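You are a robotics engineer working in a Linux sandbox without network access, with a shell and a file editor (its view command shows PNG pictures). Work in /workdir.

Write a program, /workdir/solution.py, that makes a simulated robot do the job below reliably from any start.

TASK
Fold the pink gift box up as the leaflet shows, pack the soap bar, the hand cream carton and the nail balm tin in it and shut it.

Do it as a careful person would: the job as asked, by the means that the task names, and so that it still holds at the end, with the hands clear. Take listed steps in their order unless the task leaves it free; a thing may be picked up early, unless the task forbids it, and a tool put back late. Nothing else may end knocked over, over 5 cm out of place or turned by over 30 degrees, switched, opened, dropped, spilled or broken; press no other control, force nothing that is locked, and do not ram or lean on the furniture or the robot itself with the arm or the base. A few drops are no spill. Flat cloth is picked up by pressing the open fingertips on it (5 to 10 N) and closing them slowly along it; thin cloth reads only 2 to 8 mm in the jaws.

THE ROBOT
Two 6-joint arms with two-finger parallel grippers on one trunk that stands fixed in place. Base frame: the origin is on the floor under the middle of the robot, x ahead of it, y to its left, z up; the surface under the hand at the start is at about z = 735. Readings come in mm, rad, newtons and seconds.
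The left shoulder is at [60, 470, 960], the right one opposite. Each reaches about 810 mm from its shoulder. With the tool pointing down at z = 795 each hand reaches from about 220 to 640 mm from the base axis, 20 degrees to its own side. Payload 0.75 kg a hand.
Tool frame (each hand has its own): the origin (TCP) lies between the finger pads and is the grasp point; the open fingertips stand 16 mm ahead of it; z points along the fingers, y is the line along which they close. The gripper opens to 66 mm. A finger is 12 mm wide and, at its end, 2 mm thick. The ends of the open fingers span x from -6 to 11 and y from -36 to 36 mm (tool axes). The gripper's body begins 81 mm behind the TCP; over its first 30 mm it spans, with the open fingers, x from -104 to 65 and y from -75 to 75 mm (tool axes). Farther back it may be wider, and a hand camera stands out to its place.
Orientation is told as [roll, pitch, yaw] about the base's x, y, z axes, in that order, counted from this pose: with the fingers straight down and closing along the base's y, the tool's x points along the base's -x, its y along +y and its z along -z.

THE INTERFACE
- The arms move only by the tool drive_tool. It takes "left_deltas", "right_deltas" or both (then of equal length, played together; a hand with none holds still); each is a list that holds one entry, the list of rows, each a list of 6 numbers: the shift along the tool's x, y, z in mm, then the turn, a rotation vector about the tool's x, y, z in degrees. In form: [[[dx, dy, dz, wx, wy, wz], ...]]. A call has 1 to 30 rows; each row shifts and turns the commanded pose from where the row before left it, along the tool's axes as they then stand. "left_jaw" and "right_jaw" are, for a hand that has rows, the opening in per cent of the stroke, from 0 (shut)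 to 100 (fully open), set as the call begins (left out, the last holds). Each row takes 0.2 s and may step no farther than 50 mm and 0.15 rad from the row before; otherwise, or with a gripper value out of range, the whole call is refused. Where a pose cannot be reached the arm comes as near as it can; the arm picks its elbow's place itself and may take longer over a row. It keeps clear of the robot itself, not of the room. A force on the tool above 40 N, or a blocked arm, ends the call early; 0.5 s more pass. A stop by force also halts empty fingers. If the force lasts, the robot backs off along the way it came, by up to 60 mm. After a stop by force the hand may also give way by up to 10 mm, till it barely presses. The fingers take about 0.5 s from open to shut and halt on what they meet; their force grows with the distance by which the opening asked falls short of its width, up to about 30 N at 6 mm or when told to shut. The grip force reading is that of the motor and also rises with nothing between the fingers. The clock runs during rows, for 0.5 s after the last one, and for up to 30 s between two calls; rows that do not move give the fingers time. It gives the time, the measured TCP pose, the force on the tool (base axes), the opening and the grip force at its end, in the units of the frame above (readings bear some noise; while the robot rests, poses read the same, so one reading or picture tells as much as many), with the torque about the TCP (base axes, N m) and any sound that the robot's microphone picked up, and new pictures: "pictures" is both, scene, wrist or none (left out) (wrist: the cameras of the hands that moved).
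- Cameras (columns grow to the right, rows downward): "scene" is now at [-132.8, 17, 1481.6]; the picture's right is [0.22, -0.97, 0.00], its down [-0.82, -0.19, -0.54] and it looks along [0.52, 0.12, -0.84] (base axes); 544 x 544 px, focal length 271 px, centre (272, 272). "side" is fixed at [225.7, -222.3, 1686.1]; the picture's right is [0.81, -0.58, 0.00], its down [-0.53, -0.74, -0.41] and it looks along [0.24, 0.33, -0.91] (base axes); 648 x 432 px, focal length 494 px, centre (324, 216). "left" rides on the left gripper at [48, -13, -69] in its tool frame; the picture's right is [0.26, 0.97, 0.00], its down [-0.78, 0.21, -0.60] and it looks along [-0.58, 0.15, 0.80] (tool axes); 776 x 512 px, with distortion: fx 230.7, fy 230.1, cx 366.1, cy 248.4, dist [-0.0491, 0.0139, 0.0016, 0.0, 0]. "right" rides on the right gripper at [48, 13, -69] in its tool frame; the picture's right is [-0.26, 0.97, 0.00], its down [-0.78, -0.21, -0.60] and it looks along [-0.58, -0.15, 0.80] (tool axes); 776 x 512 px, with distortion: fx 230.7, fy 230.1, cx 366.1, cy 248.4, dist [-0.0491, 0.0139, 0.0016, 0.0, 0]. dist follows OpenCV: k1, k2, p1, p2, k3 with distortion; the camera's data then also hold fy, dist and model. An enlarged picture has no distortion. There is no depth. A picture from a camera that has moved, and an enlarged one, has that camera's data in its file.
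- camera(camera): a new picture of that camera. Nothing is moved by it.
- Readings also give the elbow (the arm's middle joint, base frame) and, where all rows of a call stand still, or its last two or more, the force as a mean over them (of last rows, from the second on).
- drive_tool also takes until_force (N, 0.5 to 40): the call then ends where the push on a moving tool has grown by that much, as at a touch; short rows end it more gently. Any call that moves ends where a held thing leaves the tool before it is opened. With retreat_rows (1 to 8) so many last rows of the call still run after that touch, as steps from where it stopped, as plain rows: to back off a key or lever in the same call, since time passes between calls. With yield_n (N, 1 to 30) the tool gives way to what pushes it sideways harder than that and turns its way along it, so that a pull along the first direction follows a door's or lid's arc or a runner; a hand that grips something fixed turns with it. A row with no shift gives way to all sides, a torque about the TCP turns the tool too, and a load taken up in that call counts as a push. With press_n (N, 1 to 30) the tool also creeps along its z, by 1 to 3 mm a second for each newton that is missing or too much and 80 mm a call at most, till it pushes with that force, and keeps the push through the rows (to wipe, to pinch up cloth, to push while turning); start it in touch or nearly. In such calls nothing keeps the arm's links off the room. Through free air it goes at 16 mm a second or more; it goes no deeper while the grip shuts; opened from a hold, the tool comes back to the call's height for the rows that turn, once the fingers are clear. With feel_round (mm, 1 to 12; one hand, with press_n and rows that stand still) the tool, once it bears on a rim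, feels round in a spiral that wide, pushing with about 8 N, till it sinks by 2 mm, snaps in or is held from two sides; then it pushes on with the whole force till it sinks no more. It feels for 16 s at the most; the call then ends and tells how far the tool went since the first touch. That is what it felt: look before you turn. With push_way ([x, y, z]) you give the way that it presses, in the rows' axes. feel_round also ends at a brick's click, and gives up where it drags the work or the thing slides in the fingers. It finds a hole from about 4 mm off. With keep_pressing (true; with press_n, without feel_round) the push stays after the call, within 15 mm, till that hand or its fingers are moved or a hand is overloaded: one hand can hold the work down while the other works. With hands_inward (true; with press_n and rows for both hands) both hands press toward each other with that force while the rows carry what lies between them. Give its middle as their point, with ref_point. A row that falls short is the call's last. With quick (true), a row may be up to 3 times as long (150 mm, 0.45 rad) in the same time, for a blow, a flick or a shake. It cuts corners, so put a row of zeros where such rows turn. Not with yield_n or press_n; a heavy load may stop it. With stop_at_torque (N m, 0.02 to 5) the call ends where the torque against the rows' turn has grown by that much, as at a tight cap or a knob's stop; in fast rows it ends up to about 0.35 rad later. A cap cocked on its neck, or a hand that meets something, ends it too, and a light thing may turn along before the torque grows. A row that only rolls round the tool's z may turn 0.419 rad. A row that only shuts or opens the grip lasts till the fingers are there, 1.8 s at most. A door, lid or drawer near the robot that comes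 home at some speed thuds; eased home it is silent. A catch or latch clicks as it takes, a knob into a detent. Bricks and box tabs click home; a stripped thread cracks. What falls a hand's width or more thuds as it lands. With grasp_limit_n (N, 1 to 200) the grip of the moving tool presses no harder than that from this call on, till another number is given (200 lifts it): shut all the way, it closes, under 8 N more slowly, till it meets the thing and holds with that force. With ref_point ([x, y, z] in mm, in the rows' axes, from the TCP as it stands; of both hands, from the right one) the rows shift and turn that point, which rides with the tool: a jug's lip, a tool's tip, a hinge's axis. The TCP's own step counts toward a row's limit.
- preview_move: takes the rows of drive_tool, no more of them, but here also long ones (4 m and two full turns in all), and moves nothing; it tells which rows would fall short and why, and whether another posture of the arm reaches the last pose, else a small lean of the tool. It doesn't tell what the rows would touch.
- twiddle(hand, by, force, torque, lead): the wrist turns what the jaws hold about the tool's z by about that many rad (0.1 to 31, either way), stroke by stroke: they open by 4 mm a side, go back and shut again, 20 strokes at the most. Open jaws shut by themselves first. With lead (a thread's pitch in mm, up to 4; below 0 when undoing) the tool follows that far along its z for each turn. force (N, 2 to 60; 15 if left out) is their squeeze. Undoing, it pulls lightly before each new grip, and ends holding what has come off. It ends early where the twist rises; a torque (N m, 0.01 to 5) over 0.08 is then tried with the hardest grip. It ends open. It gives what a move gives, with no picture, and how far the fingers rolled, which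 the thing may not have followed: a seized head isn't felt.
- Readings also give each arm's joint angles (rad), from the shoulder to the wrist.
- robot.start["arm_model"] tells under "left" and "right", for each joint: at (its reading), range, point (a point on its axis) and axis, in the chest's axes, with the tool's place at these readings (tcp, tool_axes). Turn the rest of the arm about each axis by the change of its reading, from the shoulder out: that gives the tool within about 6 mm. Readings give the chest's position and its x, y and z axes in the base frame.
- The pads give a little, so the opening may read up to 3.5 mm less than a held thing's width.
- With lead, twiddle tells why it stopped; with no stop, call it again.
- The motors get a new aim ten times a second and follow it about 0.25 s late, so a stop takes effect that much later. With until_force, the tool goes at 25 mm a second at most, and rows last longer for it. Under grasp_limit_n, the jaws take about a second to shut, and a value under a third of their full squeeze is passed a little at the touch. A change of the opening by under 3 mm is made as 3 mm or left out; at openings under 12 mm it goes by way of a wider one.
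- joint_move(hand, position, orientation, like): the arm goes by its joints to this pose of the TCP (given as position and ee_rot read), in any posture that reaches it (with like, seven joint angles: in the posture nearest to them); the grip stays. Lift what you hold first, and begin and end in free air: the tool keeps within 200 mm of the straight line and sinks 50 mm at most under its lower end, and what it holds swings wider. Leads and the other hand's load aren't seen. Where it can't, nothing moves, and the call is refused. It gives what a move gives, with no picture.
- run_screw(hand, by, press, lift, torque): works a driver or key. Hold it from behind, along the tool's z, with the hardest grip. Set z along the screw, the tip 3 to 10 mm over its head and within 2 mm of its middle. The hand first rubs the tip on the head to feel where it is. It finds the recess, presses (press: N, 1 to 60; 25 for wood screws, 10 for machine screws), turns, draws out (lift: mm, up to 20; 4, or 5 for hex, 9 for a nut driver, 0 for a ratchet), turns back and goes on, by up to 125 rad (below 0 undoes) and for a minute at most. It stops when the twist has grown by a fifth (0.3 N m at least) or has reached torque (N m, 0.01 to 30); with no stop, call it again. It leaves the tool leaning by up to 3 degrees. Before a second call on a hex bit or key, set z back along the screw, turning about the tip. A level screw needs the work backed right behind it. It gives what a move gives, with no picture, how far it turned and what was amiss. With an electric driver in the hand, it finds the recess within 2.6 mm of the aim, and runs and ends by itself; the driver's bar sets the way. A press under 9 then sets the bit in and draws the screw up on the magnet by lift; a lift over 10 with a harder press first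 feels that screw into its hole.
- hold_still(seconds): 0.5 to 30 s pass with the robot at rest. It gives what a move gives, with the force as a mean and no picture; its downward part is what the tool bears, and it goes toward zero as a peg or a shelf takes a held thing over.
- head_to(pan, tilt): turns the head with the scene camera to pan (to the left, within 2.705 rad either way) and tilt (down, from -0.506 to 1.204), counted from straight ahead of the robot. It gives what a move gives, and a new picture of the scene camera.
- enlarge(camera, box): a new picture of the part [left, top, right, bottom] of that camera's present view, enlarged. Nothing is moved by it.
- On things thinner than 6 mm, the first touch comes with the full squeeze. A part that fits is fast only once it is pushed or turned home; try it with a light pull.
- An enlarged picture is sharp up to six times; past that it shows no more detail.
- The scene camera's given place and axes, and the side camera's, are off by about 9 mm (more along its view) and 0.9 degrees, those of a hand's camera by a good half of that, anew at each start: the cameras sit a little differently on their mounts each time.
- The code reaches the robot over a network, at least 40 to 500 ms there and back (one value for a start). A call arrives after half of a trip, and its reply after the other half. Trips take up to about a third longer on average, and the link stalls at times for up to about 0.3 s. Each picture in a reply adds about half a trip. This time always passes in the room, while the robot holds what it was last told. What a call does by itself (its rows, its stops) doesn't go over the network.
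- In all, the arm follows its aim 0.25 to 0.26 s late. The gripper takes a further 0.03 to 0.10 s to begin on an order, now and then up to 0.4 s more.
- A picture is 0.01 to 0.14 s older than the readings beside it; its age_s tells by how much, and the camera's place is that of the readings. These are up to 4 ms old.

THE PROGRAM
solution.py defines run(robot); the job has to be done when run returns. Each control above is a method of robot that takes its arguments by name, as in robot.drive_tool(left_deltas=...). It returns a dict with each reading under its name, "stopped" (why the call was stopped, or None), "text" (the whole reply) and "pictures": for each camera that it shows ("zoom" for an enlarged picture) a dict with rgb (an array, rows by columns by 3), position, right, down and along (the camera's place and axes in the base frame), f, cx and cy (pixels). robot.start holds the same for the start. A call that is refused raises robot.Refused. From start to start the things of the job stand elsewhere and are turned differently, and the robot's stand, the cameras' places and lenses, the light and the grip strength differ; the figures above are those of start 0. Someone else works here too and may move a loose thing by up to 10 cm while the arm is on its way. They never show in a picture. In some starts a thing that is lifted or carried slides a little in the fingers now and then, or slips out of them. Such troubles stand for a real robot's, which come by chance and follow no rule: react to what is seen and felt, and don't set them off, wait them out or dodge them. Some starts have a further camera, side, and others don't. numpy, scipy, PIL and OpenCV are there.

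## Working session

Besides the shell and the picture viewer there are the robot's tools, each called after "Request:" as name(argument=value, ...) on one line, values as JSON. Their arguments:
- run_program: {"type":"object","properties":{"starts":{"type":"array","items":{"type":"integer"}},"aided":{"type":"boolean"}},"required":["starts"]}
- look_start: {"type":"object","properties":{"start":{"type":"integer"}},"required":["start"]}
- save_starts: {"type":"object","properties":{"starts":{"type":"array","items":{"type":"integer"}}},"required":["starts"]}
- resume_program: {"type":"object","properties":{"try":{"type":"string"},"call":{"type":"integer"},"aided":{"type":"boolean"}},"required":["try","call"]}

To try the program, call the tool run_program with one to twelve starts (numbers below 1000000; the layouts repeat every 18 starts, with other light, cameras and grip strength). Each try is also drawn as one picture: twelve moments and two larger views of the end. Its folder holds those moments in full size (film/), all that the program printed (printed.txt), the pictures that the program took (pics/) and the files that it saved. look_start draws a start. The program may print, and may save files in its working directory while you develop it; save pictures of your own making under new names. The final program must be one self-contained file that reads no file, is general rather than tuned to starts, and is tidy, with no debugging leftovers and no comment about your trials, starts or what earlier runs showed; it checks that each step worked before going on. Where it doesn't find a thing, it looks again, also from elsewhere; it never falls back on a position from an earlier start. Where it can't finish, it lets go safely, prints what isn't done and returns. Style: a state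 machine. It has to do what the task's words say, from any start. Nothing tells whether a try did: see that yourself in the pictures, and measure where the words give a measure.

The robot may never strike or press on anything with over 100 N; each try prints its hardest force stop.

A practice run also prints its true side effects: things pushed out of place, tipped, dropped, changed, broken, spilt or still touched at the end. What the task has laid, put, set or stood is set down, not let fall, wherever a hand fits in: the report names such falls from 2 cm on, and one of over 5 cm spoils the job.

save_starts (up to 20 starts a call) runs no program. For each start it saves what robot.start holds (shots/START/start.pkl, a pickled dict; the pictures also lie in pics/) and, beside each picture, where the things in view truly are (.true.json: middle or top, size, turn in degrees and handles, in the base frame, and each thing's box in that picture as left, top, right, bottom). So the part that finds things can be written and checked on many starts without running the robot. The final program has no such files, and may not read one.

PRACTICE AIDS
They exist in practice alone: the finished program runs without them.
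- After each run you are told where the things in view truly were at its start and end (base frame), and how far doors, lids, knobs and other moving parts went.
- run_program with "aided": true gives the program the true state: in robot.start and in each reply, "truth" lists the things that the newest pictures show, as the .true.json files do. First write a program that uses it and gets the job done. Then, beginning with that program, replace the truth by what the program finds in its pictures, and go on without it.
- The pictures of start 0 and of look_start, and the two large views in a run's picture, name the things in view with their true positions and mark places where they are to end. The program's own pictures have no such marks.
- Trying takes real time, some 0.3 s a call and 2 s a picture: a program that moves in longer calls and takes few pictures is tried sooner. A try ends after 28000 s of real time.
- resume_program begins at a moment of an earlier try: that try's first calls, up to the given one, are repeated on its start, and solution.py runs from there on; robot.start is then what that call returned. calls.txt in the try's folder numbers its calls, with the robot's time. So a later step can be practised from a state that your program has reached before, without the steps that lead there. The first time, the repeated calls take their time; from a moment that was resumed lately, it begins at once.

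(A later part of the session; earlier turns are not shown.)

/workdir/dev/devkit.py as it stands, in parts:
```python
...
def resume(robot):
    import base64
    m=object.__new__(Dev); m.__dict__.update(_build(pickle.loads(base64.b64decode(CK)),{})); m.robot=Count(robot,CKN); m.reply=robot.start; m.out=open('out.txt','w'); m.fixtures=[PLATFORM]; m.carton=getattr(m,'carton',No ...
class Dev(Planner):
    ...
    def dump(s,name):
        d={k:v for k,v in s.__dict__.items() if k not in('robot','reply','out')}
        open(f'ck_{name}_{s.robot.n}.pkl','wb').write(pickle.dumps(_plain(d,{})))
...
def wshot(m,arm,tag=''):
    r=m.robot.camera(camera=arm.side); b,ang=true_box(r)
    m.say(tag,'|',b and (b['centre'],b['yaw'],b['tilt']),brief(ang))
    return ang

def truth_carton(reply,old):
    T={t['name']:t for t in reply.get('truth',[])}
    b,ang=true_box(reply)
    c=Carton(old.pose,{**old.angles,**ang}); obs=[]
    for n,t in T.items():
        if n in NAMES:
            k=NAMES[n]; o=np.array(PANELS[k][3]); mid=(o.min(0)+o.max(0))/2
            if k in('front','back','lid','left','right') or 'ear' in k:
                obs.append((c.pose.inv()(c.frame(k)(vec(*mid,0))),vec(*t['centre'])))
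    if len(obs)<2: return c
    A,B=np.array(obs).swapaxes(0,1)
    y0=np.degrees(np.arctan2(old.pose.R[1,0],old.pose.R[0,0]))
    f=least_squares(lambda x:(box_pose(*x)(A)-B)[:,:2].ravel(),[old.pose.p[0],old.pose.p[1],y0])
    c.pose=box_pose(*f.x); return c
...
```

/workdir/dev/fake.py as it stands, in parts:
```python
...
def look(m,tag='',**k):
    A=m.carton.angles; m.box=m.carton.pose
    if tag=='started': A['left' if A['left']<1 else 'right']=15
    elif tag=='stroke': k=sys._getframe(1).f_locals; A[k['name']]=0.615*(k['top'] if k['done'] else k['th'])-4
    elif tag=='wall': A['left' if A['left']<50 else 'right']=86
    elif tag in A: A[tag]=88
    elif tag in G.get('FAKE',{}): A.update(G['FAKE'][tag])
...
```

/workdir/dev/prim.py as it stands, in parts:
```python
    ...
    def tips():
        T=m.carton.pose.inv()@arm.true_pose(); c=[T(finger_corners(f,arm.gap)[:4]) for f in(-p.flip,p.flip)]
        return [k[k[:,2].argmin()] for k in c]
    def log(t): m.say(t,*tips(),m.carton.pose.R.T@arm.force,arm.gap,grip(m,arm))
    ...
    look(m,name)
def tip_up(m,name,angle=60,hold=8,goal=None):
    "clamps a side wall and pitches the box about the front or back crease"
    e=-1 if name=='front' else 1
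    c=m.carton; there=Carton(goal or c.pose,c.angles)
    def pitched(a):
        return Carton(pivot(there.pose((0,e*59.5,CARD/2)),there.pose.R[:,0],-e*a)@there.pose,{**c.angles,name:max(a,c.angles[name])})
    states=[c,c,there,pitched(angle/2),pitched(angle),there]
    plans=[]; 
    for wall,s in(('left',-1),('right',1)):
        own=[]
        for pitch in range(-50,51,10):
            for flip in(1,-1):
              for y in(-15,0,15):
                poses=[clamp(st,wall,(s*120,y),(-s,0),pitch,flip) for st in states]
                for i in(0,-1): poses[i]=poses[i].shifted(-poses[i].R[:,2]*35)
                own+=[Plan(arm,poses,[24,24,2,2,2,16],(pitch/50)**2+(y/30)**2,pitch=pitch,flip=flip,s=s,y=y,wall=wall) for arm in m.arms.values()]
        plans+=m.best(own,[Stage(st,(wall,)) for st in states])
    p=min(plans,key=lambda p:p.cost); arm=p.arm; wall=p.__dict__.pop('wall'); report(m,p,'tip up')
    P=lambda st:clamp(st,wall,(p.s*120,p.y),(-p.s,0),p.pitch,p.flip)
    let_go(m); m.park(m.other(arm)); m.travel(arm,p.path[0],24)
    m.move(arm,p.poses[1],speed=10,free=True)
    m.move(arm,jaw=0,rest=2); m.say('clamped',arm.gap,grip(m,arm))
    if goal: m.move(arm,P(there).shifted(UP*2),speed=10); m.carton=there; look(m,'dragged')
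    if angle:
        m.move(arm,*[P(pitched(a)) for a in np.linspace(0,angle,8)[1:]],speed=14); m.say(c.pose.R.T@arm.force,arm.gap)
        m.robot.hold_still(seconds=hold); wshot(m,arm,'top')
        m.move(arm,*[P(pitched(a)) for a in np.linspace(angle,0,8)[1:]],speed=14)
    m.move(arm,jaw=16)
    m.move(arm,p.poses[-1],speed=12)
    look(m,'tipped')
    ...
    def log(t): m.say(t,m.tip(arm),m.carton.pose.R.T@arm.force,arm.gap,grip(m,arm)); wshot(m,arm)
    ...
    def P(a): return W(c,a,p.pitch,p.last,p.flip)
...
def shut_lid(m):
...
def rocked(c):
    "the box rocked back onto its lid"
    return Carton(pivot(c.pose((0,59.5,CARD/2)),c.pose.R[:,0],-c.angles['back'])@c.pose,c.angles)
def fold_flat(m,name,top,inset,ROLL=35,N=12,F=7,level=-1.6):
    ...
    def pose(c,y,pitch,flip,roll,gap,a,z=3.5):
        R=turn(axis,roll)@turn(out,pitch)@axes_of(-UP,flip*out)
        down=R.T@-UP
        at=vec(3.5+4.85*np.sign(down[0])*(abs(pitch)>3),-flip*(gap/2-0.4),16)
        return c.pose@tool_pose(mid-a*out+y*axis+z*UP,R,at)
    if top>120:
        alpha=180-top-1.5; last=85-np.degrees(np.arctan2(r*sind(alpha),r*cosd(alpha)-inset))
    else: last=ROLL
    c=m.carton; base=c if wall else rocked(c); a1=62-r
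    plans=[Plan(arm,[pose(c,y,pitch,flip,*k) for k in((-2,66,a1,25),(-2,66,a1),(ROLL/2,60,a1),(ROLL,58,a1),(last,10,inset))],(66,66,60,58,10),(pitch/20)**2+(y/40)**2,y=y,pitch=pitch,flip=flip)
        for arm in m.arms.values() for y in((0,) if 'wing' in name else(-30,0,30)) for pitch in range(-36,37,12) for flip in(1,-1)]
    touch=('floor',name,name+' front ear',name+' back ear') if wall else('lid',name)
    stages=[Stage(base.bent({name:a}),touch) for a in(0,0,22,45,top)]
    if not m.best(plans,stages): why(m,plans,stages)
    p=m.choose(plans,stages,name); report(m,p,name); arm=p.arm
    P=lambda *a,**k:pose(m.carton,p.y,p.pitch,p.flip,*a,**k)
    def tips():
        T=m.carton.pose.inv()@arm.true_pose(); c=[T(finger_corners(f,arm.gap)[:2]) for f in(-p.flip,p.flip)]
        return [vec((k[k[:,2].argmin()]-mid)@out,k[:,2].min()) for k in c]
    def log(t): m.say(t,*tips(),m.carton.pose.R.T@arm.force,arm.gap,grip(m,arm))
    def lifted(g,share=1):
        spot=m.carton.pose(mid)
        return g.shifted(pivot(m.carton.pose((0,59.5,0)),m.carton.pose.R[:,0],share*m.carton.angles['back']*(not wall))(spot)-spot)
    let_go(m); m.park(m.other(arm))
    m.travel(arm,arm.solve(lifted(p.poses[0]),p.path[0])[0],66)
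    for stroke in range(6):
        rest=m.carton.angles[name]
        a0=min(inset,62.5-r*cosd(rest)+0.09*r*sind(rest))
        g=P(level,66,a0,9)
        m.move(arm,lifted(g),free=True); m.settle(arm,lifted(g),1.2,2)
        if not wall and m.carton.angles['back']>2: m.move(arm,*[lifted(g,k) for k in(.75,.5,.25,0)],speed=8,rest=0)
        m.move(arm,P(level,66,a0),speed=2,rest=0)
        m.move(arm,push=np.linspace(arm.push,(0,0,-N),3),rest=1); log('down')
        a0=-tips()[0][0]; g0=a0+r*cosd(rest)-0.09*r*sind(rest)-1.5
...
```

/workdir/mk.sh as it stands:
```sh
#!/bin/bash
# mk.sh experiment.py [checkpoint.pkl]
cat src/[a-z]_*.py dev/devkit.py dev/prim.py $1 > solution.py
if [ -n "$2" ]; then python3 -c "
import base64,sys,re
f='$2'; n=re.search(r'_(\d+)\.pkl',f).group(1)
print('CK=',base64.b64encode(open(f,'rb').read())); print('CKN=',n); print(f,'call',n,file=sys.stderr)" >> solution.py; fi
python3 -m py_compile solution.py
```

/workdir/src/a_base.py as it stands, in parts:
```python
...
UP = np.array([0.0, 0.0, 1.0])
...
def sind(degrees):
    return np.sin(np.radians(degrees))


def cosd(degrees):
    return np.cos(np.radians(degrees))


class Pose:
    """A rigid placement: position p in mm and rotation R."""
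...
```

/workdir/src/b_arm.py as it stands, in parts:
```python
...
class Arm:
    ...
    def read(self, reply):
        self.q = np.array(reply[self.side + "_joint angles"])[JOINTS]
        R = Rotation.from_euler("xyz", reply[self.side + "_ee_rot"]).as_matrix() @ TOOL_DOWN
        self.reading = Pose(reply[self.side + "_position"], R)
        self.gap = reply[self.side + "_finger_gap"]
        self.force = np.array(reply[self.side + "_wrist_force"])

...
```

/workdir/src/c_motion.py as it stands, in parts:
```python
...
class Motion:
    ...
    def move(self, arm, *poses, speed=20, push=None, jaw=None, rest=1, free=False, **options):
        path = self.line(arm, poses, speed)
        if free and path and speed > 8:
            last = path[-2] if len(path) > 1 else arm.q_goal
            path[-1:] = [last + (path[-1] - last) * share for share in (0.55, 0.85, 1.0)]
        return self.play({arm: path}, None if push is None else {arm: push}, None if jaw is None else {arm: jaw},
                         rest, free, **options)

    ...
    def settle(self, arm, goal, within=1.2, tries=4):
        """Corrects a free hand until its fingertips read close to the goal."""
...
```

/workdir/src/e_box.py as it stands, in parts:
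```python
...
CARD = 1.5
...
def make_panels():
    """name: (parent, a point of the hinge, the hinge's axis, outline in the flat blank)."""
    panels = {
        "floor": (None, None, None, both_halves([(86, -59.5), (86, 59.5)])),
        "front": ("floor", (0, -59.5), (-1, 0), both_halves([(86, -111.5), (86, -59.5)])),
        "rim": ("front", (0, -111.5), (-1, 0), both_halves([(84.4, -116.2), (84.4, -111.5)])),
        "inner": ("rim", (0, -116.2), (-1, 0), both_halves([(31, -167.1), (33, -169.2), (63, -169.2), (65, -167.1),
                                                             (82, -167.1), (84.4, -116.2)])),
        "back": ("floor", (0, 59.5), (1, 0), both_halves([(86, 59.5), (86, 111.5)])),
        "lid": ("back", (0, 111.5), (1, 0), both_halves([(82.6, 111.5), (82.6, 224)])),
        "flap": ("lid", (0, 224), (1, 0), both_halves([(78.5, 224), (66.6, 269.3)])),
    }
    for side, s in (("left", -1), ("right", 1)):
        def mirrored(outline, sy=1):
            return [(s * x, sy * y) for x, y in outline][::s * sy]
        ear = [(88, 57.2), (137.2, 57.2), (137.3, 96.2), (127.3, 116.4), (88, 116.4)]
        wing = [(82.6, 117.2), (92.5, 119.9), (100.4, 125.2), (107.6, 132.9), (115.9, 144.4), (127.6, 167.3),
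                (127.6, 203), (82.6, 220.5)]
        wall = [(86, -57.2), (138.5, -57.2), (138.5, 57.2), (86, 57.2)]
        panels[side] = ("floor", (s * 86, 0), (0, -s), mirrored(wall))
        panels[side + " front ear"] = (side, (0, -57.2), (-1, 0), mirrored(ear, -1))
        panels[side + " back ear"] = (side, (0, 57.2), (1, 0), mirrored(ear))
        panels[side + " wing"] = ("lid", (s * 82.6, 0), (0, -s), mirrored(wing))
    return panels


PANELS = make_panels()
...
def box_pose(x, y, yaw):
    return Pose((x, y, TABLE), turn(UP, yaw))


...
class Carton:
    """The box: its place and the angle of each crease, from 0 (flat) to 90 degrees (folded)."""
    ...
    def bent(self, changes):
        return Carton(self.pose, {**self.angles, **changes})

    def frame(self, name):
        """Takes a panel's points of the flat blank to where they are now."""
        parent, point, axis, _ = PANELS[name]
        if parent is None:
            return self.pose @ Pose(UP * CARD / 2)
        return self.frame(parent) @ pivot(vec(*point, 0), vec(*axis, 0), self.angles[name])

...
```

```bash
cd /workdir && python3 - <<'E'
s=open('dev/prim.py').read()
a=s.index("    for stroke in range(6):")
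s=s[:a]+'''    tilted=not wall and m.carton.angles['back']>2
    def span(a,th,roll):
        d=r*sind(th-roll)-a*sind(roll)
        return max(a*cosd(roll)+r*cosd(th-roll)-0.095*d-1,(a*sind(th)+1)/sind(th-roll) if th-roll>60 else 0)
    def land():
        rest=m.carton.angles[name]
        a0=min(inset,62.5-r*cosd(rest)+0.09*r*sind(rest))
        g=P(level,66,a0,9)
        m.move(arm,lifted(g),free=True); m.settle(arm,lifted(g),1.2,2)
        if tilted: m.move(arm,*[lifted(g,k) for k in(.75,.5,.25,0)],speed=8,rest=0)
        m.move(arm,P(level,66,a0),speed=2,rest=0)
        m.move(arm,push=np.linspace(arm.push,(0,0,-N),3),rest=1); log('down')
        return -tips()[0][0]
    def unfold(a0,roll):
        for gap in np.linspace(arm.gap,66,2+int((66-arm.gap)/14))[1:]: m.move(arm,P(roll,gap,a0),jaw=gap,rest=0,speed=12,grasp_limit_n=200,push=(0,0,-8))
        m.move(arm,P(level,66,a0),speed=12,rest=0,push=(0,0,-N))
    def leave(a0,z):
        g=P(level,66,a0,9); m.move(arm,g,push=(0,0,0),speed=4,rest=0)
        if tilted: m.move(arm,*[lifted(g,k) for k in(.25,.5,.75,1)],speed=8,rest=0)
        m.move(arm,lifted(P(level,66,a0,z))); look(m,'stroke')
    for visit in range(3):
        if m.carton.angles[name]>23: break
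        a0=land(); rest=m.carton.angles[name]
        for stroke in range(4):
            g0=span(a0,rest,0)
            m.move(arm,P(level,g0,a0),speed=1.5,jaw=g0,rest=1)
            m.move(arm,jaw=g0-16,grasp_limit_n=F,rest=1); log('closed')
            d=max(1,r*sind(rest)); way=[]
            for roll in np.linspace(0,ROLL,9)[1:]:
                th=roll+np.degrees(np.arcsin(min(1,(d+a0*sind(roll))/r))); way.append(P(roll,span(a0,th,roll)-roll/9,a0))
            m.move(arm,*way,speed=6,rest=8); log('rolled %.0f'%th)
            rest=0.615*th-9 if arm.gap>g0-14.5 else max(rest,4)
            unfold(a0,ROLL)
            if rest>23: break
        done=False; leave(a0,9)
    a0=land(); rest=m.carton.angles[name]
    m.move(arm,P(6,span(a0,rest,6),a0),speed=4,jaw=span(a0,rest,6),rest=0); at=arm.gap; way=[]
    for th in np.arange(top,rest,-1.0)[::-1]:
        roll=np.clip(th-72,6,last); gap=span(a0,th,roll)
        if at-gap>5.5 or (th==top and at-gap>2):
            m.move(arm,P(roll,gap,a0),speed=30,jaw=gap,rest=0,grasp_limit_n=14); at=gap; log('%.0f %.0f'%(th,gap))
    if top>120:
        m.move(arm,P(last,gap,a0),speed=3,push=(0,0,-16),jaw=0,rest=2); log('shut')
    m.robot.hold_still(seconds=8); log('held'); wshot(m,arm)
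    unfold(a0,roll); done=True; leave(a0,62)
'''
open('dev/prim.py','w').write(s)
E
cat > dev/e26.py <<'E'
def run(robot):
    m=resume(robot)
    tip_up(m,'back',angle=60,goal=box_pose(310,130,-60)); m.dump('back')
    fold_flat(m,'left wing',156,26)
    fold_flat(m,'right wing',156,26); m.dump('wings')
    fold_flat(m,'flap',100,26); m.dump('flap')
FAKE={'tipped':{'back':22}}
E
./mk.sh dev/e26.py runs/029_start5/ck_locked_251.pkl && python3 dev/fake.py 5 2>&1 | cut -c1-220 | grep -E "\{|Trouble|rror|why|table|rolled"
```

```text
tip up left {'cost': 0.9, 'room': 20.4, 'pitch': -10.0, 'flip': 1.0, 's': -1.0, 'y': 0.0} q [ 0.8  0.6  1.5  0.2  1.1 -2. ] [ 0.8  0.3  2.1  0.3  0.8 -2. ]
left wing left {'cost': 0.9, 'room': 15.8, 'y': 0.0, 'pitch': 0.0, 'flip': -1.0} q [ 0.4  0.5  1.9  0.1  0.7 -2.2] [ 0.6  1.   1.1 -0.2  1.6 -1.9]
rolled 49 [-14.4   5.7] [22.2 31.3] [ 0.9  0.3 -2.3] 45.48169648416246 0
rolled 52 [-14.6   5.5] [21.7 30.9] [ 0.9  0.3 -2.3] 45.08139963826469 0
rolled 52 [-14.6   5.5] [21.7 30.9] [ 0.9  0.3 -2.3] 45.08139963826469 0
rolled 52 [-14.6   5.5] [21.7 30.9] [ 0.9  0.3 -2.3] 45.08139963826469 0
KeyError: "local variable ''done'' is not defined"runs/029_start5/ck_locked_251.pkl call 251
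```

```bash
cd /workdir && sed -i "s/k=sys._getframe(1).f_locals; A\[k\['name'\]\]=.*/k=sys._getframe(2).f_locals; A[k['name']]=0.615*k['top']-4 if k['done'] else 28/" dev/fake.py && python3 dev/fake.py 5 2>&1 | cut -c1-220 | grep -E "\{|Trouble|rror|why|table"
```

```text
tip up left {'cost': 0.9, 'room': 20.4, 'pitch': -10.0, 'flip': 1.0, 's': -1.0, 'y': 0.0} q [ 0.8  0.6  1.5  0.2  1.1 -2. ] [ 0.8  0.3  2.1  0.3  0.8 -2. ]
left wing left {'cost': 0.9, 'room': 15.8, 'y': 0.0, 'pitch': 0.0, 'flip': -1.0} q [ 0.4  0.5  1.9  0.1  0.7 -2.2] [ 0.6  1.   1.1 -0.2  1.6 -1.9]
right wing left {'cost': 6.1, 'room': 8.8, 'y': 0.0, 'pitch': 0.0, 'flip': -1.0} q [0.6 1.  0.8 0.  1.3 1.2] [ 0.4  0.7  1.8  1.4  0.4 -0.2]
flap left {'cost': 0.8, 'room': 0.6, 'y': 0.0, 'pitch': 0.0, 'flip': 1.0} q [ 0.4  0.8  1.3  0.1  1.1 -0.6] [ 0.7  0.7  1.7 -0.9  0.8  0.4]
```

Request:
resume_program(try="029_start5", call=251, aided=true)

```text
start 5: the program crashed; ended at 768 s after 74 calls; force stops 0; side effects: none; picture: runs/035_start5/film.png
truly, at the start (base frame, mm): pink gift box middle [344.0, 34.0, 736.0], turned -71.0 degrees; soap bar middle [568.0, -235.0, 749.0], turned 152.0 degrees; pink gift box inside top [345.0, 34.0, 737.0], turned -71.0 degrees; hand cream carton middle [470.0, -223.0, 749.0], turned -126.0 degrees; nail balm tin middle [517.0, -309.0, 748.0], turned 146.0 degrees; gift goods tray middle [513.0, -252.0, 739.0], turned 146.0 degrees; pink gift box back wall middle [425.0, 62.0, 736.0], turned to -0.0 degrees (shut 90.0, open 0.0); pink gift box front wall middle [263.0, 6.0, 736.0], turned to -0.0 degrees (shut 90.0, open 0.0); pink gift box left side middle [307.0, 140.0, 736.0], turned to -0.0 degrees (shut 90.0, open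 0.0); pink gift box wall top middle [236.0, -4.0, 736.0], turned to -0.0 degrees (shut 90.0, open 0.0); pink gift box left back ear middle [387.0, 167.0, 736.0], turned to 0.0 degrees (shut 90.0, open 0.0); pink gift box right side middle [380.0, -72.0, 736.0], turned to -0.0 degrees (shut 90.0, open 0.0); pink gift box left front ear middle [225.0, 111.0, 736.0], turned to -0.0 degrees (shut 90.0, open 0.0); pink gift box right back ear middle [460.0, -44.0, 736.0], turned to 0.0 degrees (shut 90.0, open 0.0); pink gift box inner wall middle [209.0, -13.0, 736.0], turned to -0.0 degrees (shut 90.0, open 0.0); pink gift box right front ear middle [298.0, -100.0, 736.0], turned to -0.0 degrees (shut 90.0, open 0.0)
truly, at the end (base frame, mm): pink gift box middle [324.0, 127.0, 759.0], turned -60.0 degrees; soap bar middle [568.0, -235.0, 749.0], turned 152.0 degrees; pink gift box inside top [326.0, 127.0, 760.0], turned -60.0 degrees; hand cream carton middle [470.0, -223.0, 749.0], turned -126.0 degrees; nail balm tin middle [517.0, -309.0, 748.0], turned 146.0 degrees; pink gift box left lid wing middle [428.0, 280.0, 755.0], turned to 93.6 degrees (shut 90.0, open 0.0); pink gift box left back ear middle [351.0, 209.0, 760.0], turned to 86.7 degrees (shut 90.0, open 0.0); pink gift box lid middle [466.0, 208.0, 736.0], turned to -0.0 degrees (shut 90.0, open 0.0); pink gift box lid flap middle [533.0, 247.0, 736.0], turned to 0.2 degrees (shut 90.0, open 0.0); pink gift box back wall middle [395.0, 167.0, 736.0], turned to 23.0 degrees (shut 90.0, open 0.0); pink gift box left side middle [290.0, 207.0, 783.0], turned to 89.1 degrees (shut 90.0, open 0.0); pink gift box right back ear middle [409.0, 108.0, 760.0], turned to 86.7 degrees (shut 90.0, open 0.0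); pink gift box wall top middle [296.0, 110.0, 830.0], turned to 87.2 degrees (shut 90.0, open 0.0); pink gift box right lid wing middle [519.0, 121.0, 736.0], turned to 0.1 degrees (shut 90.0, open 0.0); pink gift box inner wall middle [290.0, 107.0, 805.0], turned to 92.0 degrees (shut 90.0, open 0.0); pink gift box front wall middle [286.0, 104.0, 807.0], turned to 89.5 degrees (shut 90.0, open 0.0)
truly, parts that move: pink gift box back wall turns from 90 (shut) to 0 (open) degrees: -0 at the start, -0.7 to 59.2 on the way, 23 at the end; pink gift box front wall turns from 90 (shut) to 0 (open) degrees: -0 at the start, -0 to 89.7 on the way, 89.5 at the end; pink gift box left side turns from 90 (shut) to 0 (open) degrees: -0 at the start, -0 to 89.2 on the way, 89.1 at the end; pink gift box wall top turns from 90 (shut) to 0 (open) degrees: -0 at the start, -0 to 88.4 on the way, 87.2 at the end; pink gift box left back ear turns from 90 (shut) to 0 (open) degrees: 0 at the start, 0 to 87.7 on the way, 86.7 at the end; pink gift box right side turns from 90 (shut) to 0 (open) degrees: -0 at the start, -0 to 89.2 on the way, 89.1 at the end; pink gift box left front ear turns from 90 (shut) to 0 (open) degrees: -0 at the start, -0 to 89.6 on the way, 89.6 at the end; pink gift box right back ear turns from 90 (shut) to 0 (open) degrees: 0 at the start, 0 to 87.7 on the way, 86.7 at the end
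Traceback (most recent call last):
  File "solution.py", line 1465, in run
    fold_flat(m,'right wing',156,26); m.dump('wings')
    ~~~~~~~~~^^^^^^^^^^^^^^^^^^^^^^^
  File "solution.py", line 1405, in fold_flat
    p=m.choose(plans,stages,name); report(m,p,name); arm=p.arm
  File "solution.py", line 756, in choose
    raise Trouble(f"no hand can get at {what}")
<run_path>.Trouble: no hand can get at right wing
```

```bash
cd /workdir && cut -c1-170 $(ls -d runs/*|tail -1)/out.txt | sed 's/fro=90 rim=87 inn=92//; s/lef=.*lbe=..//; s/rig=.*rbe=..//'
```

```text
tip up left {'cost': 0.9, 'room': 20.4, 'pitch': -10.0, 'flip': 1.0, 's': -1.0, 'y': 0.0} q [ 0.8  0.6  1.5  0.2  1.1 -2. ] [ 0.8  0.3  2.1  0.3  0.8 -2. ]
clamped 0.8 19.5
dragged | moved [2.1 2.5] 0.4 tilt 1   
[-2.  -2.   7.4] 1.2
top | ([338.0, 144.0, 788.0], -60.0, 59)  bac=59  
tipped | moved [-0.1 -0.8] -0.3 tilt 0  bac=25  
left wing left {'cost': 1.0, 'room': 16.5, 'y': 0.0, 'pitch': 0.0, 'flip': -1.0} q [ 0.4  0.5  1.9  0.1  0.7 -2.2] [ 0.6  1.   1.1 -0.2  1.7 -1.9]
down [-21.    2.1] [43.7 -0.1] [-0.4 -0.8 13.6] 65.6 0.1
closed [-20.5   1.1] [44.3 -0.6] [-5.4 -0.8 16.2] 65.6 5.9
rolled 52 [-21.7   2.1] [24.6 35. ] [-4.5 -1.8 18.2] 57.6 5.9
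closed [-17.8   1.4] [38.1  0.1] [-7.3 -2.8 18.4] 56.8 5.5
rolled 76 [-19.    2.8] [13.6 26.1] [-6.7 -3.  16.5] 40.8 0.0
closed [-18.4   1.5] [25.5  0. ] [ 1.4  0.4 10.9] 44.8 2.4
rolled 76 [-19.4   2.6] [13.1 25.9] [-5.9 -2.4 17.5] 40.8 0.0
closed [-17.6   1.4] [24.7  0. ] [ 0.2  0.8 11.5] 43.2 0.6
rolled 76 [-18.    2.6] [14.8 26.1] [-6.8 -3.5 17.6] 41.2 0.0
stroke | moved [ 4.1 14.3] -1.2 tilt 23  bac=23  lw=48 
down [-28.4   1.8] [36.7 -0. ] [-4.1 -2.7 17.6] 66.0 0.1
59 51 [-27.1   1.5] [21.8  7.1] [-7.3 -3.5 17.9] 50.0 0.1
67 46 [-26.9   1.7] [16.8  6.7] [-6.4 -3.8 19.3] 44.8 0.1
75 40 [-27.2   1.8] [10.1  5.9] [-5.9 -3.8 18. ] 38.4 0.1
105 34 [-28.    2.5] [-1.9 19.6] [-5.4 -2.6 16.5] 32.0 0.1
115 29 [-27.8   2.4] [-7.6 18. ] [-6.7 -2.9 18.4] 26.4 0.1
130 23 [-26.7   2.2] [-11.6  14. ] [-7.1 -3.6 17. ] 20.0 0.1
148 17 [-26.6   2.5] [-15.9  10.8] [-7.7 -2.7 18. ] 14.4 0.0
156 14 [-25.3   2. ] [-16.6   8.9] [-8.  -3.7 17.7] 12.0 0.1
shut [-24.9   2.5] [-17.4   8.4] [-3.4 -1.6 20.1] 10.4 12.3
held [-24.9   2.5] [-17.4   8.4] [-3.4 -1.6 20.1] 10.4 12.3
 | ([322.0, 130.0, 760.0], -60.0, 23) rim=87 inn=92 bac=23  lw=157 
stroke | moved [3.6 0.9] 0.5 tilt 23  bac=23  lw=94 
why: ranked 2 of 28
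   left {'cost': 8.6, 'room': -1.2, 'y': 0.0, 'pitch': 36.0, 'flip': -1.0} q [ 0.8  1.   1.1  2.5 -1.  -1.5] [ 0.7  0.7  1.8  1.1 -0.4  0.3]
    table,fix,forefix,finger,body,fore [ 5.2 54.  27.  -2.2 -4.1 57.4] [4 0 0 3 3 4]
   left {'cost': 6.9, 'room': -41.2, 'y': 0.0, 'pitch': 36.0, 'flip': 1.0} q [ 0.8  1.   1.1 -0.7  1.1 -1.5] [ 0.7  0.8  1.8 -2.   0.5  0.3]
    table,fix,forefix,finger,body,fore [ -7.2  54.   27.  -49.3 -27.7  53.6] [4 0 0 2 2 4]
```

```bash
cd /workdir && python3 - <<'E'
s=open('src/e_box.py').read()
s=s.replace('''        "floor": (None, None, None,''','''        "floor": (None, (0, 59.5), (-1, 0),''')
s=s.replace('''        parent, point, axis, _ = PANELS[name]
        if parent is None:
            return self.pose @ Pose(UP * CARD / 2)
        return''','''        if name is None:
            return self.pose @ Pose(UP * CARD / 2)
        parent, point, axis, _ = PANELS[name]
        return''')
open('src/e_box.py','w').write(s)
s=open('dev/devkit.py').read()
s=s.replace("    c=Carton(old.pose,{**old.angles,**ang}); obs=[]","    c=Carton(old.pose,{**old.angles,**ang}); obs=[]\n    if b: c.angles['floor']=c.angles['back'] if b['tilt']>10 and abs(b['tilt']-c.angles['back'])<3 else 0")
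open('dev/devkit.py','w').write(s)
s=open('dev/prim.py').read()
s=s.replace("def tip_up(m,name,angle=60,hold=8,goal=None):","def tip_up(m,name,angle=60,hold=8,goal=None,end=0):")
s=s.replace("c=m.carton; there=Carton(goal or c.pose,c.angles)","c=m.carton; there=Carton(goal or c.pose,{**c.angles,'floor':0})")
s=s.replace("states=[c,c,there,pitched(angle/2),pitched(angle),there]","states=[c,c,there,pitched(angle/2),pitched(angle),pitched(end)]")
s=s.replace("    if goal: m.move(arm,P(there)","    if c.angles['floor']: m.move(arm,*[P(c.bent({'floor':a})) for a in np.linspace(c.angles['floor'],0,6)[1:]],speed=14)\n    if goal: m.move(arm,P(there)")
s=s.replace("np.linspace(angle,0,8)[1:]],speed=14)","np.linspace(angle,end,8)[1:]],speed=14)")
s=s.replace("base=c if wall else rocked(c)","base=c").replace("tilted=not wall and m.carton.angles['back']>2","tilted=False").replace("share*m.carton.angles['back']*(not wall)","0")
s=s.replace("rest=0.615*th-9 if arm.gap>g0-14.5 else max(rest,4)","rest=0.615*th-9 if arm.gap>g0-14.5 or rest>12 else max(rest,4)")
open('dev/prim.py','w').write(s)
E
cat > dev/e26.py <<'E'
def run(robot):
    m=resume(robot)
    tip_up(m,'back',angle=80,goal=box_pose(315,180,-60),end=42); m.dump('back')
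    fold_flat(m,'left wing',155,26)
    fold_flat(m,'right wing',155,26); m.dump('wings')
    fold_flat(m,'flap',100,26); m.dump('flap')
    FAKE['tipped']={'floor':0,'back':33}
    tip_up(m,'back',0,goal=box_pose(335,60,-68)); m.dump('out')
    shut_lid(m)
FAKE={'tipped':{'back':42,'floor':42}}
E
./mk.sh dev/e26.py runs/029_start5/ck_locked_251.pkl && python3 dev/fake.py 5 2>&1 | cut -c1-220 | grep -E "\{|Trouble|rror|why|table"
```

```text
tip up left {'cost': 1.7, 'room': 15.7, 'pitch': 0.0, 'flip': 1.0, 's': -1.0, 'y': -15.0} q [ 0.9  0.5  1.6  0.   1.  -1.8] [ 0.3  0.4  1.9  0.6  1.4 -2.6]
left wing left {'cost': 0.6, 'room': 17.3, 'y': 0.0, 'pitch': 0.0, 'flip': -1.0} q [ 0.3  0.4  2.   0.1  0.7 -2.3] [ 0.5  0.9  1.3 -0.3  1.5 -2. ]
right wing left {'cost': 3.2, 'room': 12.7, 'y': 0.0, 'pitch': 0.0, 'flip': -1.0} q [0.5 0.9 1.  0.  1.2 1.1] [ 0.3  0.7  1.8  1.3  0.4 -0.2]
flap left {'cost': 0.9, 'room': 3.6, 'y': 0.0, 'pitch': 0.0, 'flip': 1.0} q [ 0.3  0.8  1.4  0.1  1.  -0.7] [ 0.6  0.7  1.8 -1.   0.7  0.5]
tip up left {'cost': 0.8, 'room': 23.5, 'pitch': -10.0, 'flip': 1.0, 's': -1.0, 'y': 0.0} q [ 0.2  0.6  1.8  0.6  1.5 -2.6] [ 0.5  0.8  1.3  0.7  1.7 -2.4]
push left {'cost': 1.0, 'room': 8.8, 'x': -45.0, 'back': 15.0, 'side': -15.0, 'yaw': 270.0} q [0.4 0.7 1.1 0.4 1.4 2.2] [0.8 0.5 1.8 0.6 0.8 2.3]
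tuck right {'cost': 1.1, 'room': 13.9, 'x': 40.0, 'lean': 15.0, 'side': 0.0, 'yaw': 0.0, 'flare': -1.5} q [ 1.3  0.5  1.6 -0.3  0.9 -2. ] [ 1.2  0.7  1.5 -0.3  0.8 -2.1]
pin right {'cost': 1.7, 'room': 7.5, 'x': 86.0, 'y': -28.0, 'lean': 48.0, 'az': 180.0, 'yaw': 180.0} q [ 0.8  0.6  1.7  1.1  0.8 -0.4] [ 0.8  0.7  1.7  1.2  0.8 -0.5]runs/029_start5/ck_locked_251.pkl call 251
```

Request:
resume_program(try="029_start5", call=251, aided=true)

```text
start 5: the program ran to its end; ended at 1138 s after 242 calls; force stops 0; side effects: gift box front is still touched; gift box lid is still touched; picture: runs/036_start5/film.png
truly, at the start (base frame, mm): pink gift box middle [344.0, 34.0, 736.0], turned -71.0 degrees; soap bar middle [568.0, -235.0, 749.0], turned 152.0 degrees; pink gift box inside top [345.0, 34.0, 737.0], turned -71.0 degrees; hand cream carton middle [470.0, -223.0, 749.0], turned -126.0 degrees; nail balm tin middle [517.0, -309.0, 748.0], turned 146.0 degrees; gift goods tray middle [513.0, -252.0, 739.0], turned 146.0 degrees; pink gift box back wall middle [425.0, 62.0, 736.0], turned to -0.0 degrees (shut 90.0, open 0.0); pink gift box front wall middle [263.0, 6.0, 736.0], turned to -0.0 degrees (shut 90.0, open 0.0); pink gift box left side middle [307.0, 140.0, 736.0], turned to -0.0 degrees (shut 90.0, open 0.0); pink gift box wall top middle [236.0, -4.0, 736.0], turned to -0.0 degrees (shut 90.0, open 0.0); pink gift box left back ear middle [387.0, 167.0, 736.0], turned to 0.0 degrees (shut 90.0, open 0.0); pink gift box right side middle [380.0, -72.0, 736.0], turned to -0.0 degrees (shut 90.0, open 0.0); pink gift box left front ear middle [225.0, 111.0, 736.0], turned to -0.0 degrees (shut 90.0, open 0.0);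 pink gift box right back ear middle [460.0, -44.0, 736.0], turned to 0.0 degrees (shut 90.0, open 0.0); pink gift box inner wall middle [209.0, -13.0, 736.0], turned to -0.0 degrees (shut 90.0, open 0.0); pink gift box right front ear middle [298.0, -100.0, 736.0], turned to -0.0 degrees (shut 90.0, open 0.0)
truly, at the end (base frame, mm): pink gift box middle [276.0, -7.0, 738.0], turned -53.0 degrees; soap bar middle [568.0, -235.0, 749.0], turned 152.0 degrees; pink gift box inside top [277.0, -7.0, 739.0], turned -53.0 degrees; hand cream carton middle [470.0, -223.0, 749.0], turned -126.0 degrees; nail balm tin middle [517.0, -309.0, 748.0], turned 146.0 degrees; pink gift box left lid wing middle [280.0, 99.0, 847.0], turned to 88.6 degrees (shut 90.0, open 0.0); pink gift box wall top middle [229.0, -43.0, 788.0], turned to 87.1 degrees (shut 90.0, open 0.0); pink gift box inner wall middle [232.0, -41.0, 763.0], turned to 92.1 degrees (shut 90.0, open 0.0); pink gift box front wall middle [228.0, -44.0, 762.0], turned to 89.5 degrees (shut 90.0, open 0.0); pink gift box lid middle [345.0, 44.0, 843.0], turned to 19.5 degrees (shut 90.0, open 0.0); pink gift box lid flap middle [341.0, 41.0, 918.0], turned to 30.0 degrees (shut 90.0, open 0.0); pink gift box left side middle [224.0, 61.0, 764.0], turned to 89.1 degrees (shut 90.0, open 0.0); pink gift box right front ear middle [264.0, -88.0, 762.0], turned to 89.6 degrees (shut 90.0, open 0.0); pink gift box back wall middle [332.0, 35.0, 763.0], turned to 64.1 degrees (shut 90.0, open 0.0); pink gift box left back ear middle [287.0, 74.0, 765.0], turned to 88.0 degrees (shut 90.0, open 0.0); pink gift box right back ear middle [357.0, -20.0, 765.0], turned to 88.0 degrees (shut 90.0, open 0.0)
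truly, parts that move: pink gift box back wall turns from 90 (shut) to 0 (open) degrees: -0 at the start, -0.2 to 90.5 on the way, 64.1 at the end; pink gift box front wall turns from 90 (shut) to 0 (open) degrees: -0 at the start, -0 to 90.5 on the way, 89.5 at the end; pink gift box left side turns from 90 (shut) to 0 (open) degrees: -0 at the start, -0 to 89.2 on the way, 89.1 at the end; pink gift box wall top turns from 90 (shut) to 0 (open) degrees: -0 at the start, -0 to 87.2 on the way, 87.1 at the end; pink gift box left back ear turns from 90 (shut) to 0 (open) degrees: 0 at the start, 0 to 90 on the way, 88 at the end; pink gift box right side turns from 90 (shut) to 0 (open) degrees: -0 at the start, -0 to 89.2 on the way, 89.1 at the end; pink gift box left front ear turns from 90 (shut) to 0 (open) degrees: -0 at the start, -0 to 89.6 on the way, 89.6 at the end; pink gift box right back ear turns from 90 (shut) to 0 (open) degrees: 0 at the start, 0 to 90 on the way, 88 at the end
```

```bash
cd /workdir && cat > lg.sh <<'E'
cut -c1-200 $(ls -d /workdir/runs/*|tail -1)/out.txt | sed -E 's/(fro|rim|inn|lef|rig|lfe|lbe|rfe|rbe)=(8[6-9]|9[0-2]) ?//g'
E
chmod +x lg.sh; ./lg.sh | grep -vE '^([0-9]+ [0-9]+ |closed|down|shut \[-..\.. +[0-9.]+\] )'
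```

```text
tip up left {'cost': 1.7, 'room': 15.7, 'pitch': 0.0, 'flip': 1.0, 's': -1.0, 'y': -15.0} q [ 0.9  0.5  1.6  0.   1.  -1.8] [ 0.3  0.4  1.9  0.6  1.4 -2.6]
clamped 0.8 20.0
dragged | moved [2.  1.2] -0.3 tilt 0 
[-2.1 -2.6 10. ] 1.2
top | ([360.0, 203.0, 795.0], -60.0, 77) bac=78 
tipped | moved [-0.5  1.6] -0.0 tilt 36 flo=36 bac=36 
left wing left {'cost': 0.6, 'room': 21.8, 'y': 0.0, 'pitch': 0.0, 'flip': -1.0} q [ 0.3  0.5  2.   0.1  0.7 -2.4] [ 0.5  0.9  1.3 -0.3  1.5 -2. ]
rolled 49 [-16.    2.1] [27.6 33.2] [-4.3 -3.8 19.2] 54.4 5.5
rolled 70 [-12.6   2.4] [18.  24.2] [-3.7 -4.  14.7] 38.4 0.0
stroke | moved [-0.1  2.4] -0.1 tilt 35 flo=35 bac=35 lw=43 
held [-21.5   2.5] [-13.7   8.2] [-2.9 -0.7 19.3] 10.4 11.6
 | ([329.0, 188.0, 770.0], -60.0, 35) bac=35 lw=150 
stroke | moved [1.3 0.3] 0.1 tilt 34 flo=34 bac=34 lw=89 
right wing left {'cost': 3.4, 'room': 14.2, 'y': 0.0, 'pitch': 0.0, 'flip': -1.0} q [0.5 1.  1.  0.  1.3 1.1] [ 0.3  0.7  1.8  1.2  0.4 -0.2]
rolled 49 [-14.4   3. ] [20.8 27.2] [1.9 0.7 5.2] 43.6 0.1
rolled 51 [-13.2   3.1] [21.  26.8] [5.4 2.4 3.7] 42.4 0.1
rolled 51 [-14.    3.3] [20.4 27.4] [4.1 3.  4.3] 42.8 0.1
rolled 51 [-14.3   3.4] [21.1 28. ] [2.4 4.  4.8] 44.0 0.1
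stroke | moved [-21.7  -4.1] -0.9 tilt 32 flo=32 bac=32 lw=89 rw=26
held [-22.7   6.2] [ 2.3 24.8] [ 1.4 -2.6 27.6] 32.0 12.7
 | ([298.0, 221.0, 768.0], -61.0, 32) bac=32 lw=89 rw=66
stroke | moved [-25.   -5.3] 0.2 tilt 32 flo=32 bac=32 lw=89 rw=35
flap left {'cost': 1.7, 'room': 0.2, 'y': -30.0, 'pitch': 12.0, 'flip': 1.0} q [ 0.3  0.7  1.5 -0.1  1.1 -0.7] [ 0.6  0.6  2.  -1.   0.8  0.5]
rolled 48 [-12.    2.4] [22.8 26.5] [-0.1  0.7 11.1] 43.2 0.1
rolled 50 [-11.9   2.4] [22.  25.7] [ 0.3  1.  10.5] 42.0 0.1
rolled 50 [-12.9   2.4] [21.3 26. ] [0.2 0.9 8.8] 42.4 0.0
rolled 50 [-13.    2.8] [21.8 26.9] [-0.2  1.5 10.7] 43.2 1.0
stroke | moved [  7.5 -15.6] 2.8 tilt 32 flo=32 bac=32 fla=16 lw=89 rw=35
rolled 68 [-19.5   2.1] [16.9 27.4] [-0.2  1.6 11.3] 45.2 0.1
stroke | moved [  9.7 -15.9] 2.8 tilt 32 flo=32 bac=32 fla=17 lw=89 rw=35
rolled 70 [-16.7   2.5] [18.9 27.6] [-0.   2.1 12.3] 44.4 0.1
stroke | moved [ 10.4 -11.7] 3.2 tilt 32 flo=32 bac=32 fla=29 lw=89 rw=35
held [-22.5   4.3] [ 8.4 21.1] [-0.9  2.2 15.6] 36.0 6.2
 | ([267.0, 153.0, 772.0], -49.0, 37) bac=37 fla=56 lw=89 rw=35
stroke | moved [ 14.5 -24.1] 3.8 tilt 37 flo=37 bac=37 fla=30 lw=89 rw=35
tip up left {'cost': 1.0, 'room': 17.4, 'pitch': -10.0, 'flip': 1.0, 's': -1.0, 'y': 0.0} q [ 0.4  0.3  2.2  0.8  1.2 -2.6] [ 0.5  0.8  1.4  0.7  1.6 -2.4]
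clamped 1.2 20.2
dragged | moved [-3.2  0.6] 0.1 tilt 3 bac=34 fla=30 lw=89 rw=35
tipped | moved [ 0. -2.] -0.0 tilt 0 bac=33 fla=30 lw=89 rw=35
push left {'cost': 1.9, 'room': 7.5, 'x': -45.0, 'back': 15.0, 'side': -15.0, 'yaw': 270.0} q [0.4 0.8 1.  0.4 1.4 2.2] [0.8 0.5 1.8 0.6 0.8 2.3]
tuck right {'cost': 1.1, 'room': 13.9, 'x': 40.0, 'lean': 15.0, 'side': 0.0, 'yaw': 0.0, 'flare': -1.5} q [ 1.3  0.5  1.6 -0.3  0.9 -2. ] [ 1.2  0.7  1.5 -0.3  0.8 -2.1]
pin right {'cost': 1.8, 'room': 7.2, 'x': 86.0, 'y': -36.0, 'lean': 48.0, 'az': 180.0, 'yaw': 180.0} q [ 0.8  0.6  1.7  1.1  0.8 -0.4] [ 0.8  0.7  1.7  1.2  0.8 -0.5]
pinned [ 0.6 -0.6  6.7]
upright [-53.9  68.8 151. ] [ 3.6  1.7 -0.7] [ 74.5 -44.9  48.2] [-0.9 -0.7  7. ]
 | ([331.0, 63.0, 736.0], -67.0, 0) lid=7 fla=30 lw=89 rw=35
31 [-49.   18.8 141.8] [ 3.5  3.1 -0.5] [ 73.7 -45.5  48.2] [0.1 0.5 7. ]
 | ([322.0, 63.0, 737.0], -62.0, 0) lid=20 fla=30 lw=89 rw=35
46 [-47.9  -2.2 126.1] [-0.1  0.8  1.8] [ 72.9 -46.2  48.3] [-1.1  0.9  8.2]
 | ([322.0, 63.0, 736.0], -62.0, 0) lid=35 fla=30 lw=89 rw=35
slid [-47.3  21.1 103.3] [-1.7 -0.2  1.8] [ 72.9 -46.2  48.3] [-0.2 -0.2  8.5]
 | ([321.0, 63.0, 736.0], -62.0, 0) bac=90 lid=30 fla=30 lw=89 rw=35
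62 [-46.8  11.   91.2] [-0.3  0.1  1.5] [103.  -48.4  83.4] [-1.5  3.2 -2.8]
 | ([276.0, 11.0, 736.0], -52.0, 0) bac=66 lid=20 fla=30 lw=89 rw=35
ready [-46.8  11.   91.2] [1.  0.9 0.6] [  41.7 -103.5   93.3] [-0.1  1.1  1.4]
 | ([276.0, 11.0, 736.0], -52.0, 0) bac=66 lid=20 fla=30 lw=89 
half [-46.8  11.   91.2] [-0.7  0.7  1. ] [ 39.3 -79.   71.9] [ 0.7 -1.7  0.7]
 | ([276.0, 11.0, 736.0], -52.0, 0) bac=66 lid=20 fla=30 lw=89 
in [-46.8  11.   91.2] [0.7 0.2 1.1] [ 41.1 -56.2  57.4] [ 2.6 -2.4  1. ]
 | ([276.0, 11.0, 736.0], -52.0, 0) bac=66 lid=20 fla=30 lw=89 
76 [-45.9   5.3  79.2] [0.5 1.6 1.3] [ 41.  -56.5  57.4] [ 2.7 -2.6  0. ]
 | ([276.0, 4.0, 736.0], -52.0, 0) bac=67 lid=20 lw=89 
off [-45.5   4.2  79.3] [0.1 0.4 1.5] [ 39.8 -80.5  69.7] [-3.1  3.3 -2. ]
 | ([276.0, 4.0, 736.0], -52.0, 0) bac=67 lid=20 lw=89 
shut [-44.7   2.5  65.3] [-0.3  0.9  3.2] [ 40.3 -81.   69.7] [-2.6  2.7 -0.9]
 | ([275.0, -5.0, 736.0], -52.0, 0) bac=65 lid=20 lw=89 
pressed [-47.1   2.5  60.7] [0.6 1.2 3.6] [ 40.3 -81.   69.7] [-2.9  2.1 -1.5]
 | ([276.0, -5.0, 737.0], -52.0, 0) bac=55 lid=36 lw=89 
free | moved [ 43.9 -79.4] 14.9 tilt 2 bac=64 lid=20 fla=30 lw=89 rw=35
later | moved [-0.  0.] -0.0 tilt 2 bac=64 lid=20 fla=30 lw=89 rw=35
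```

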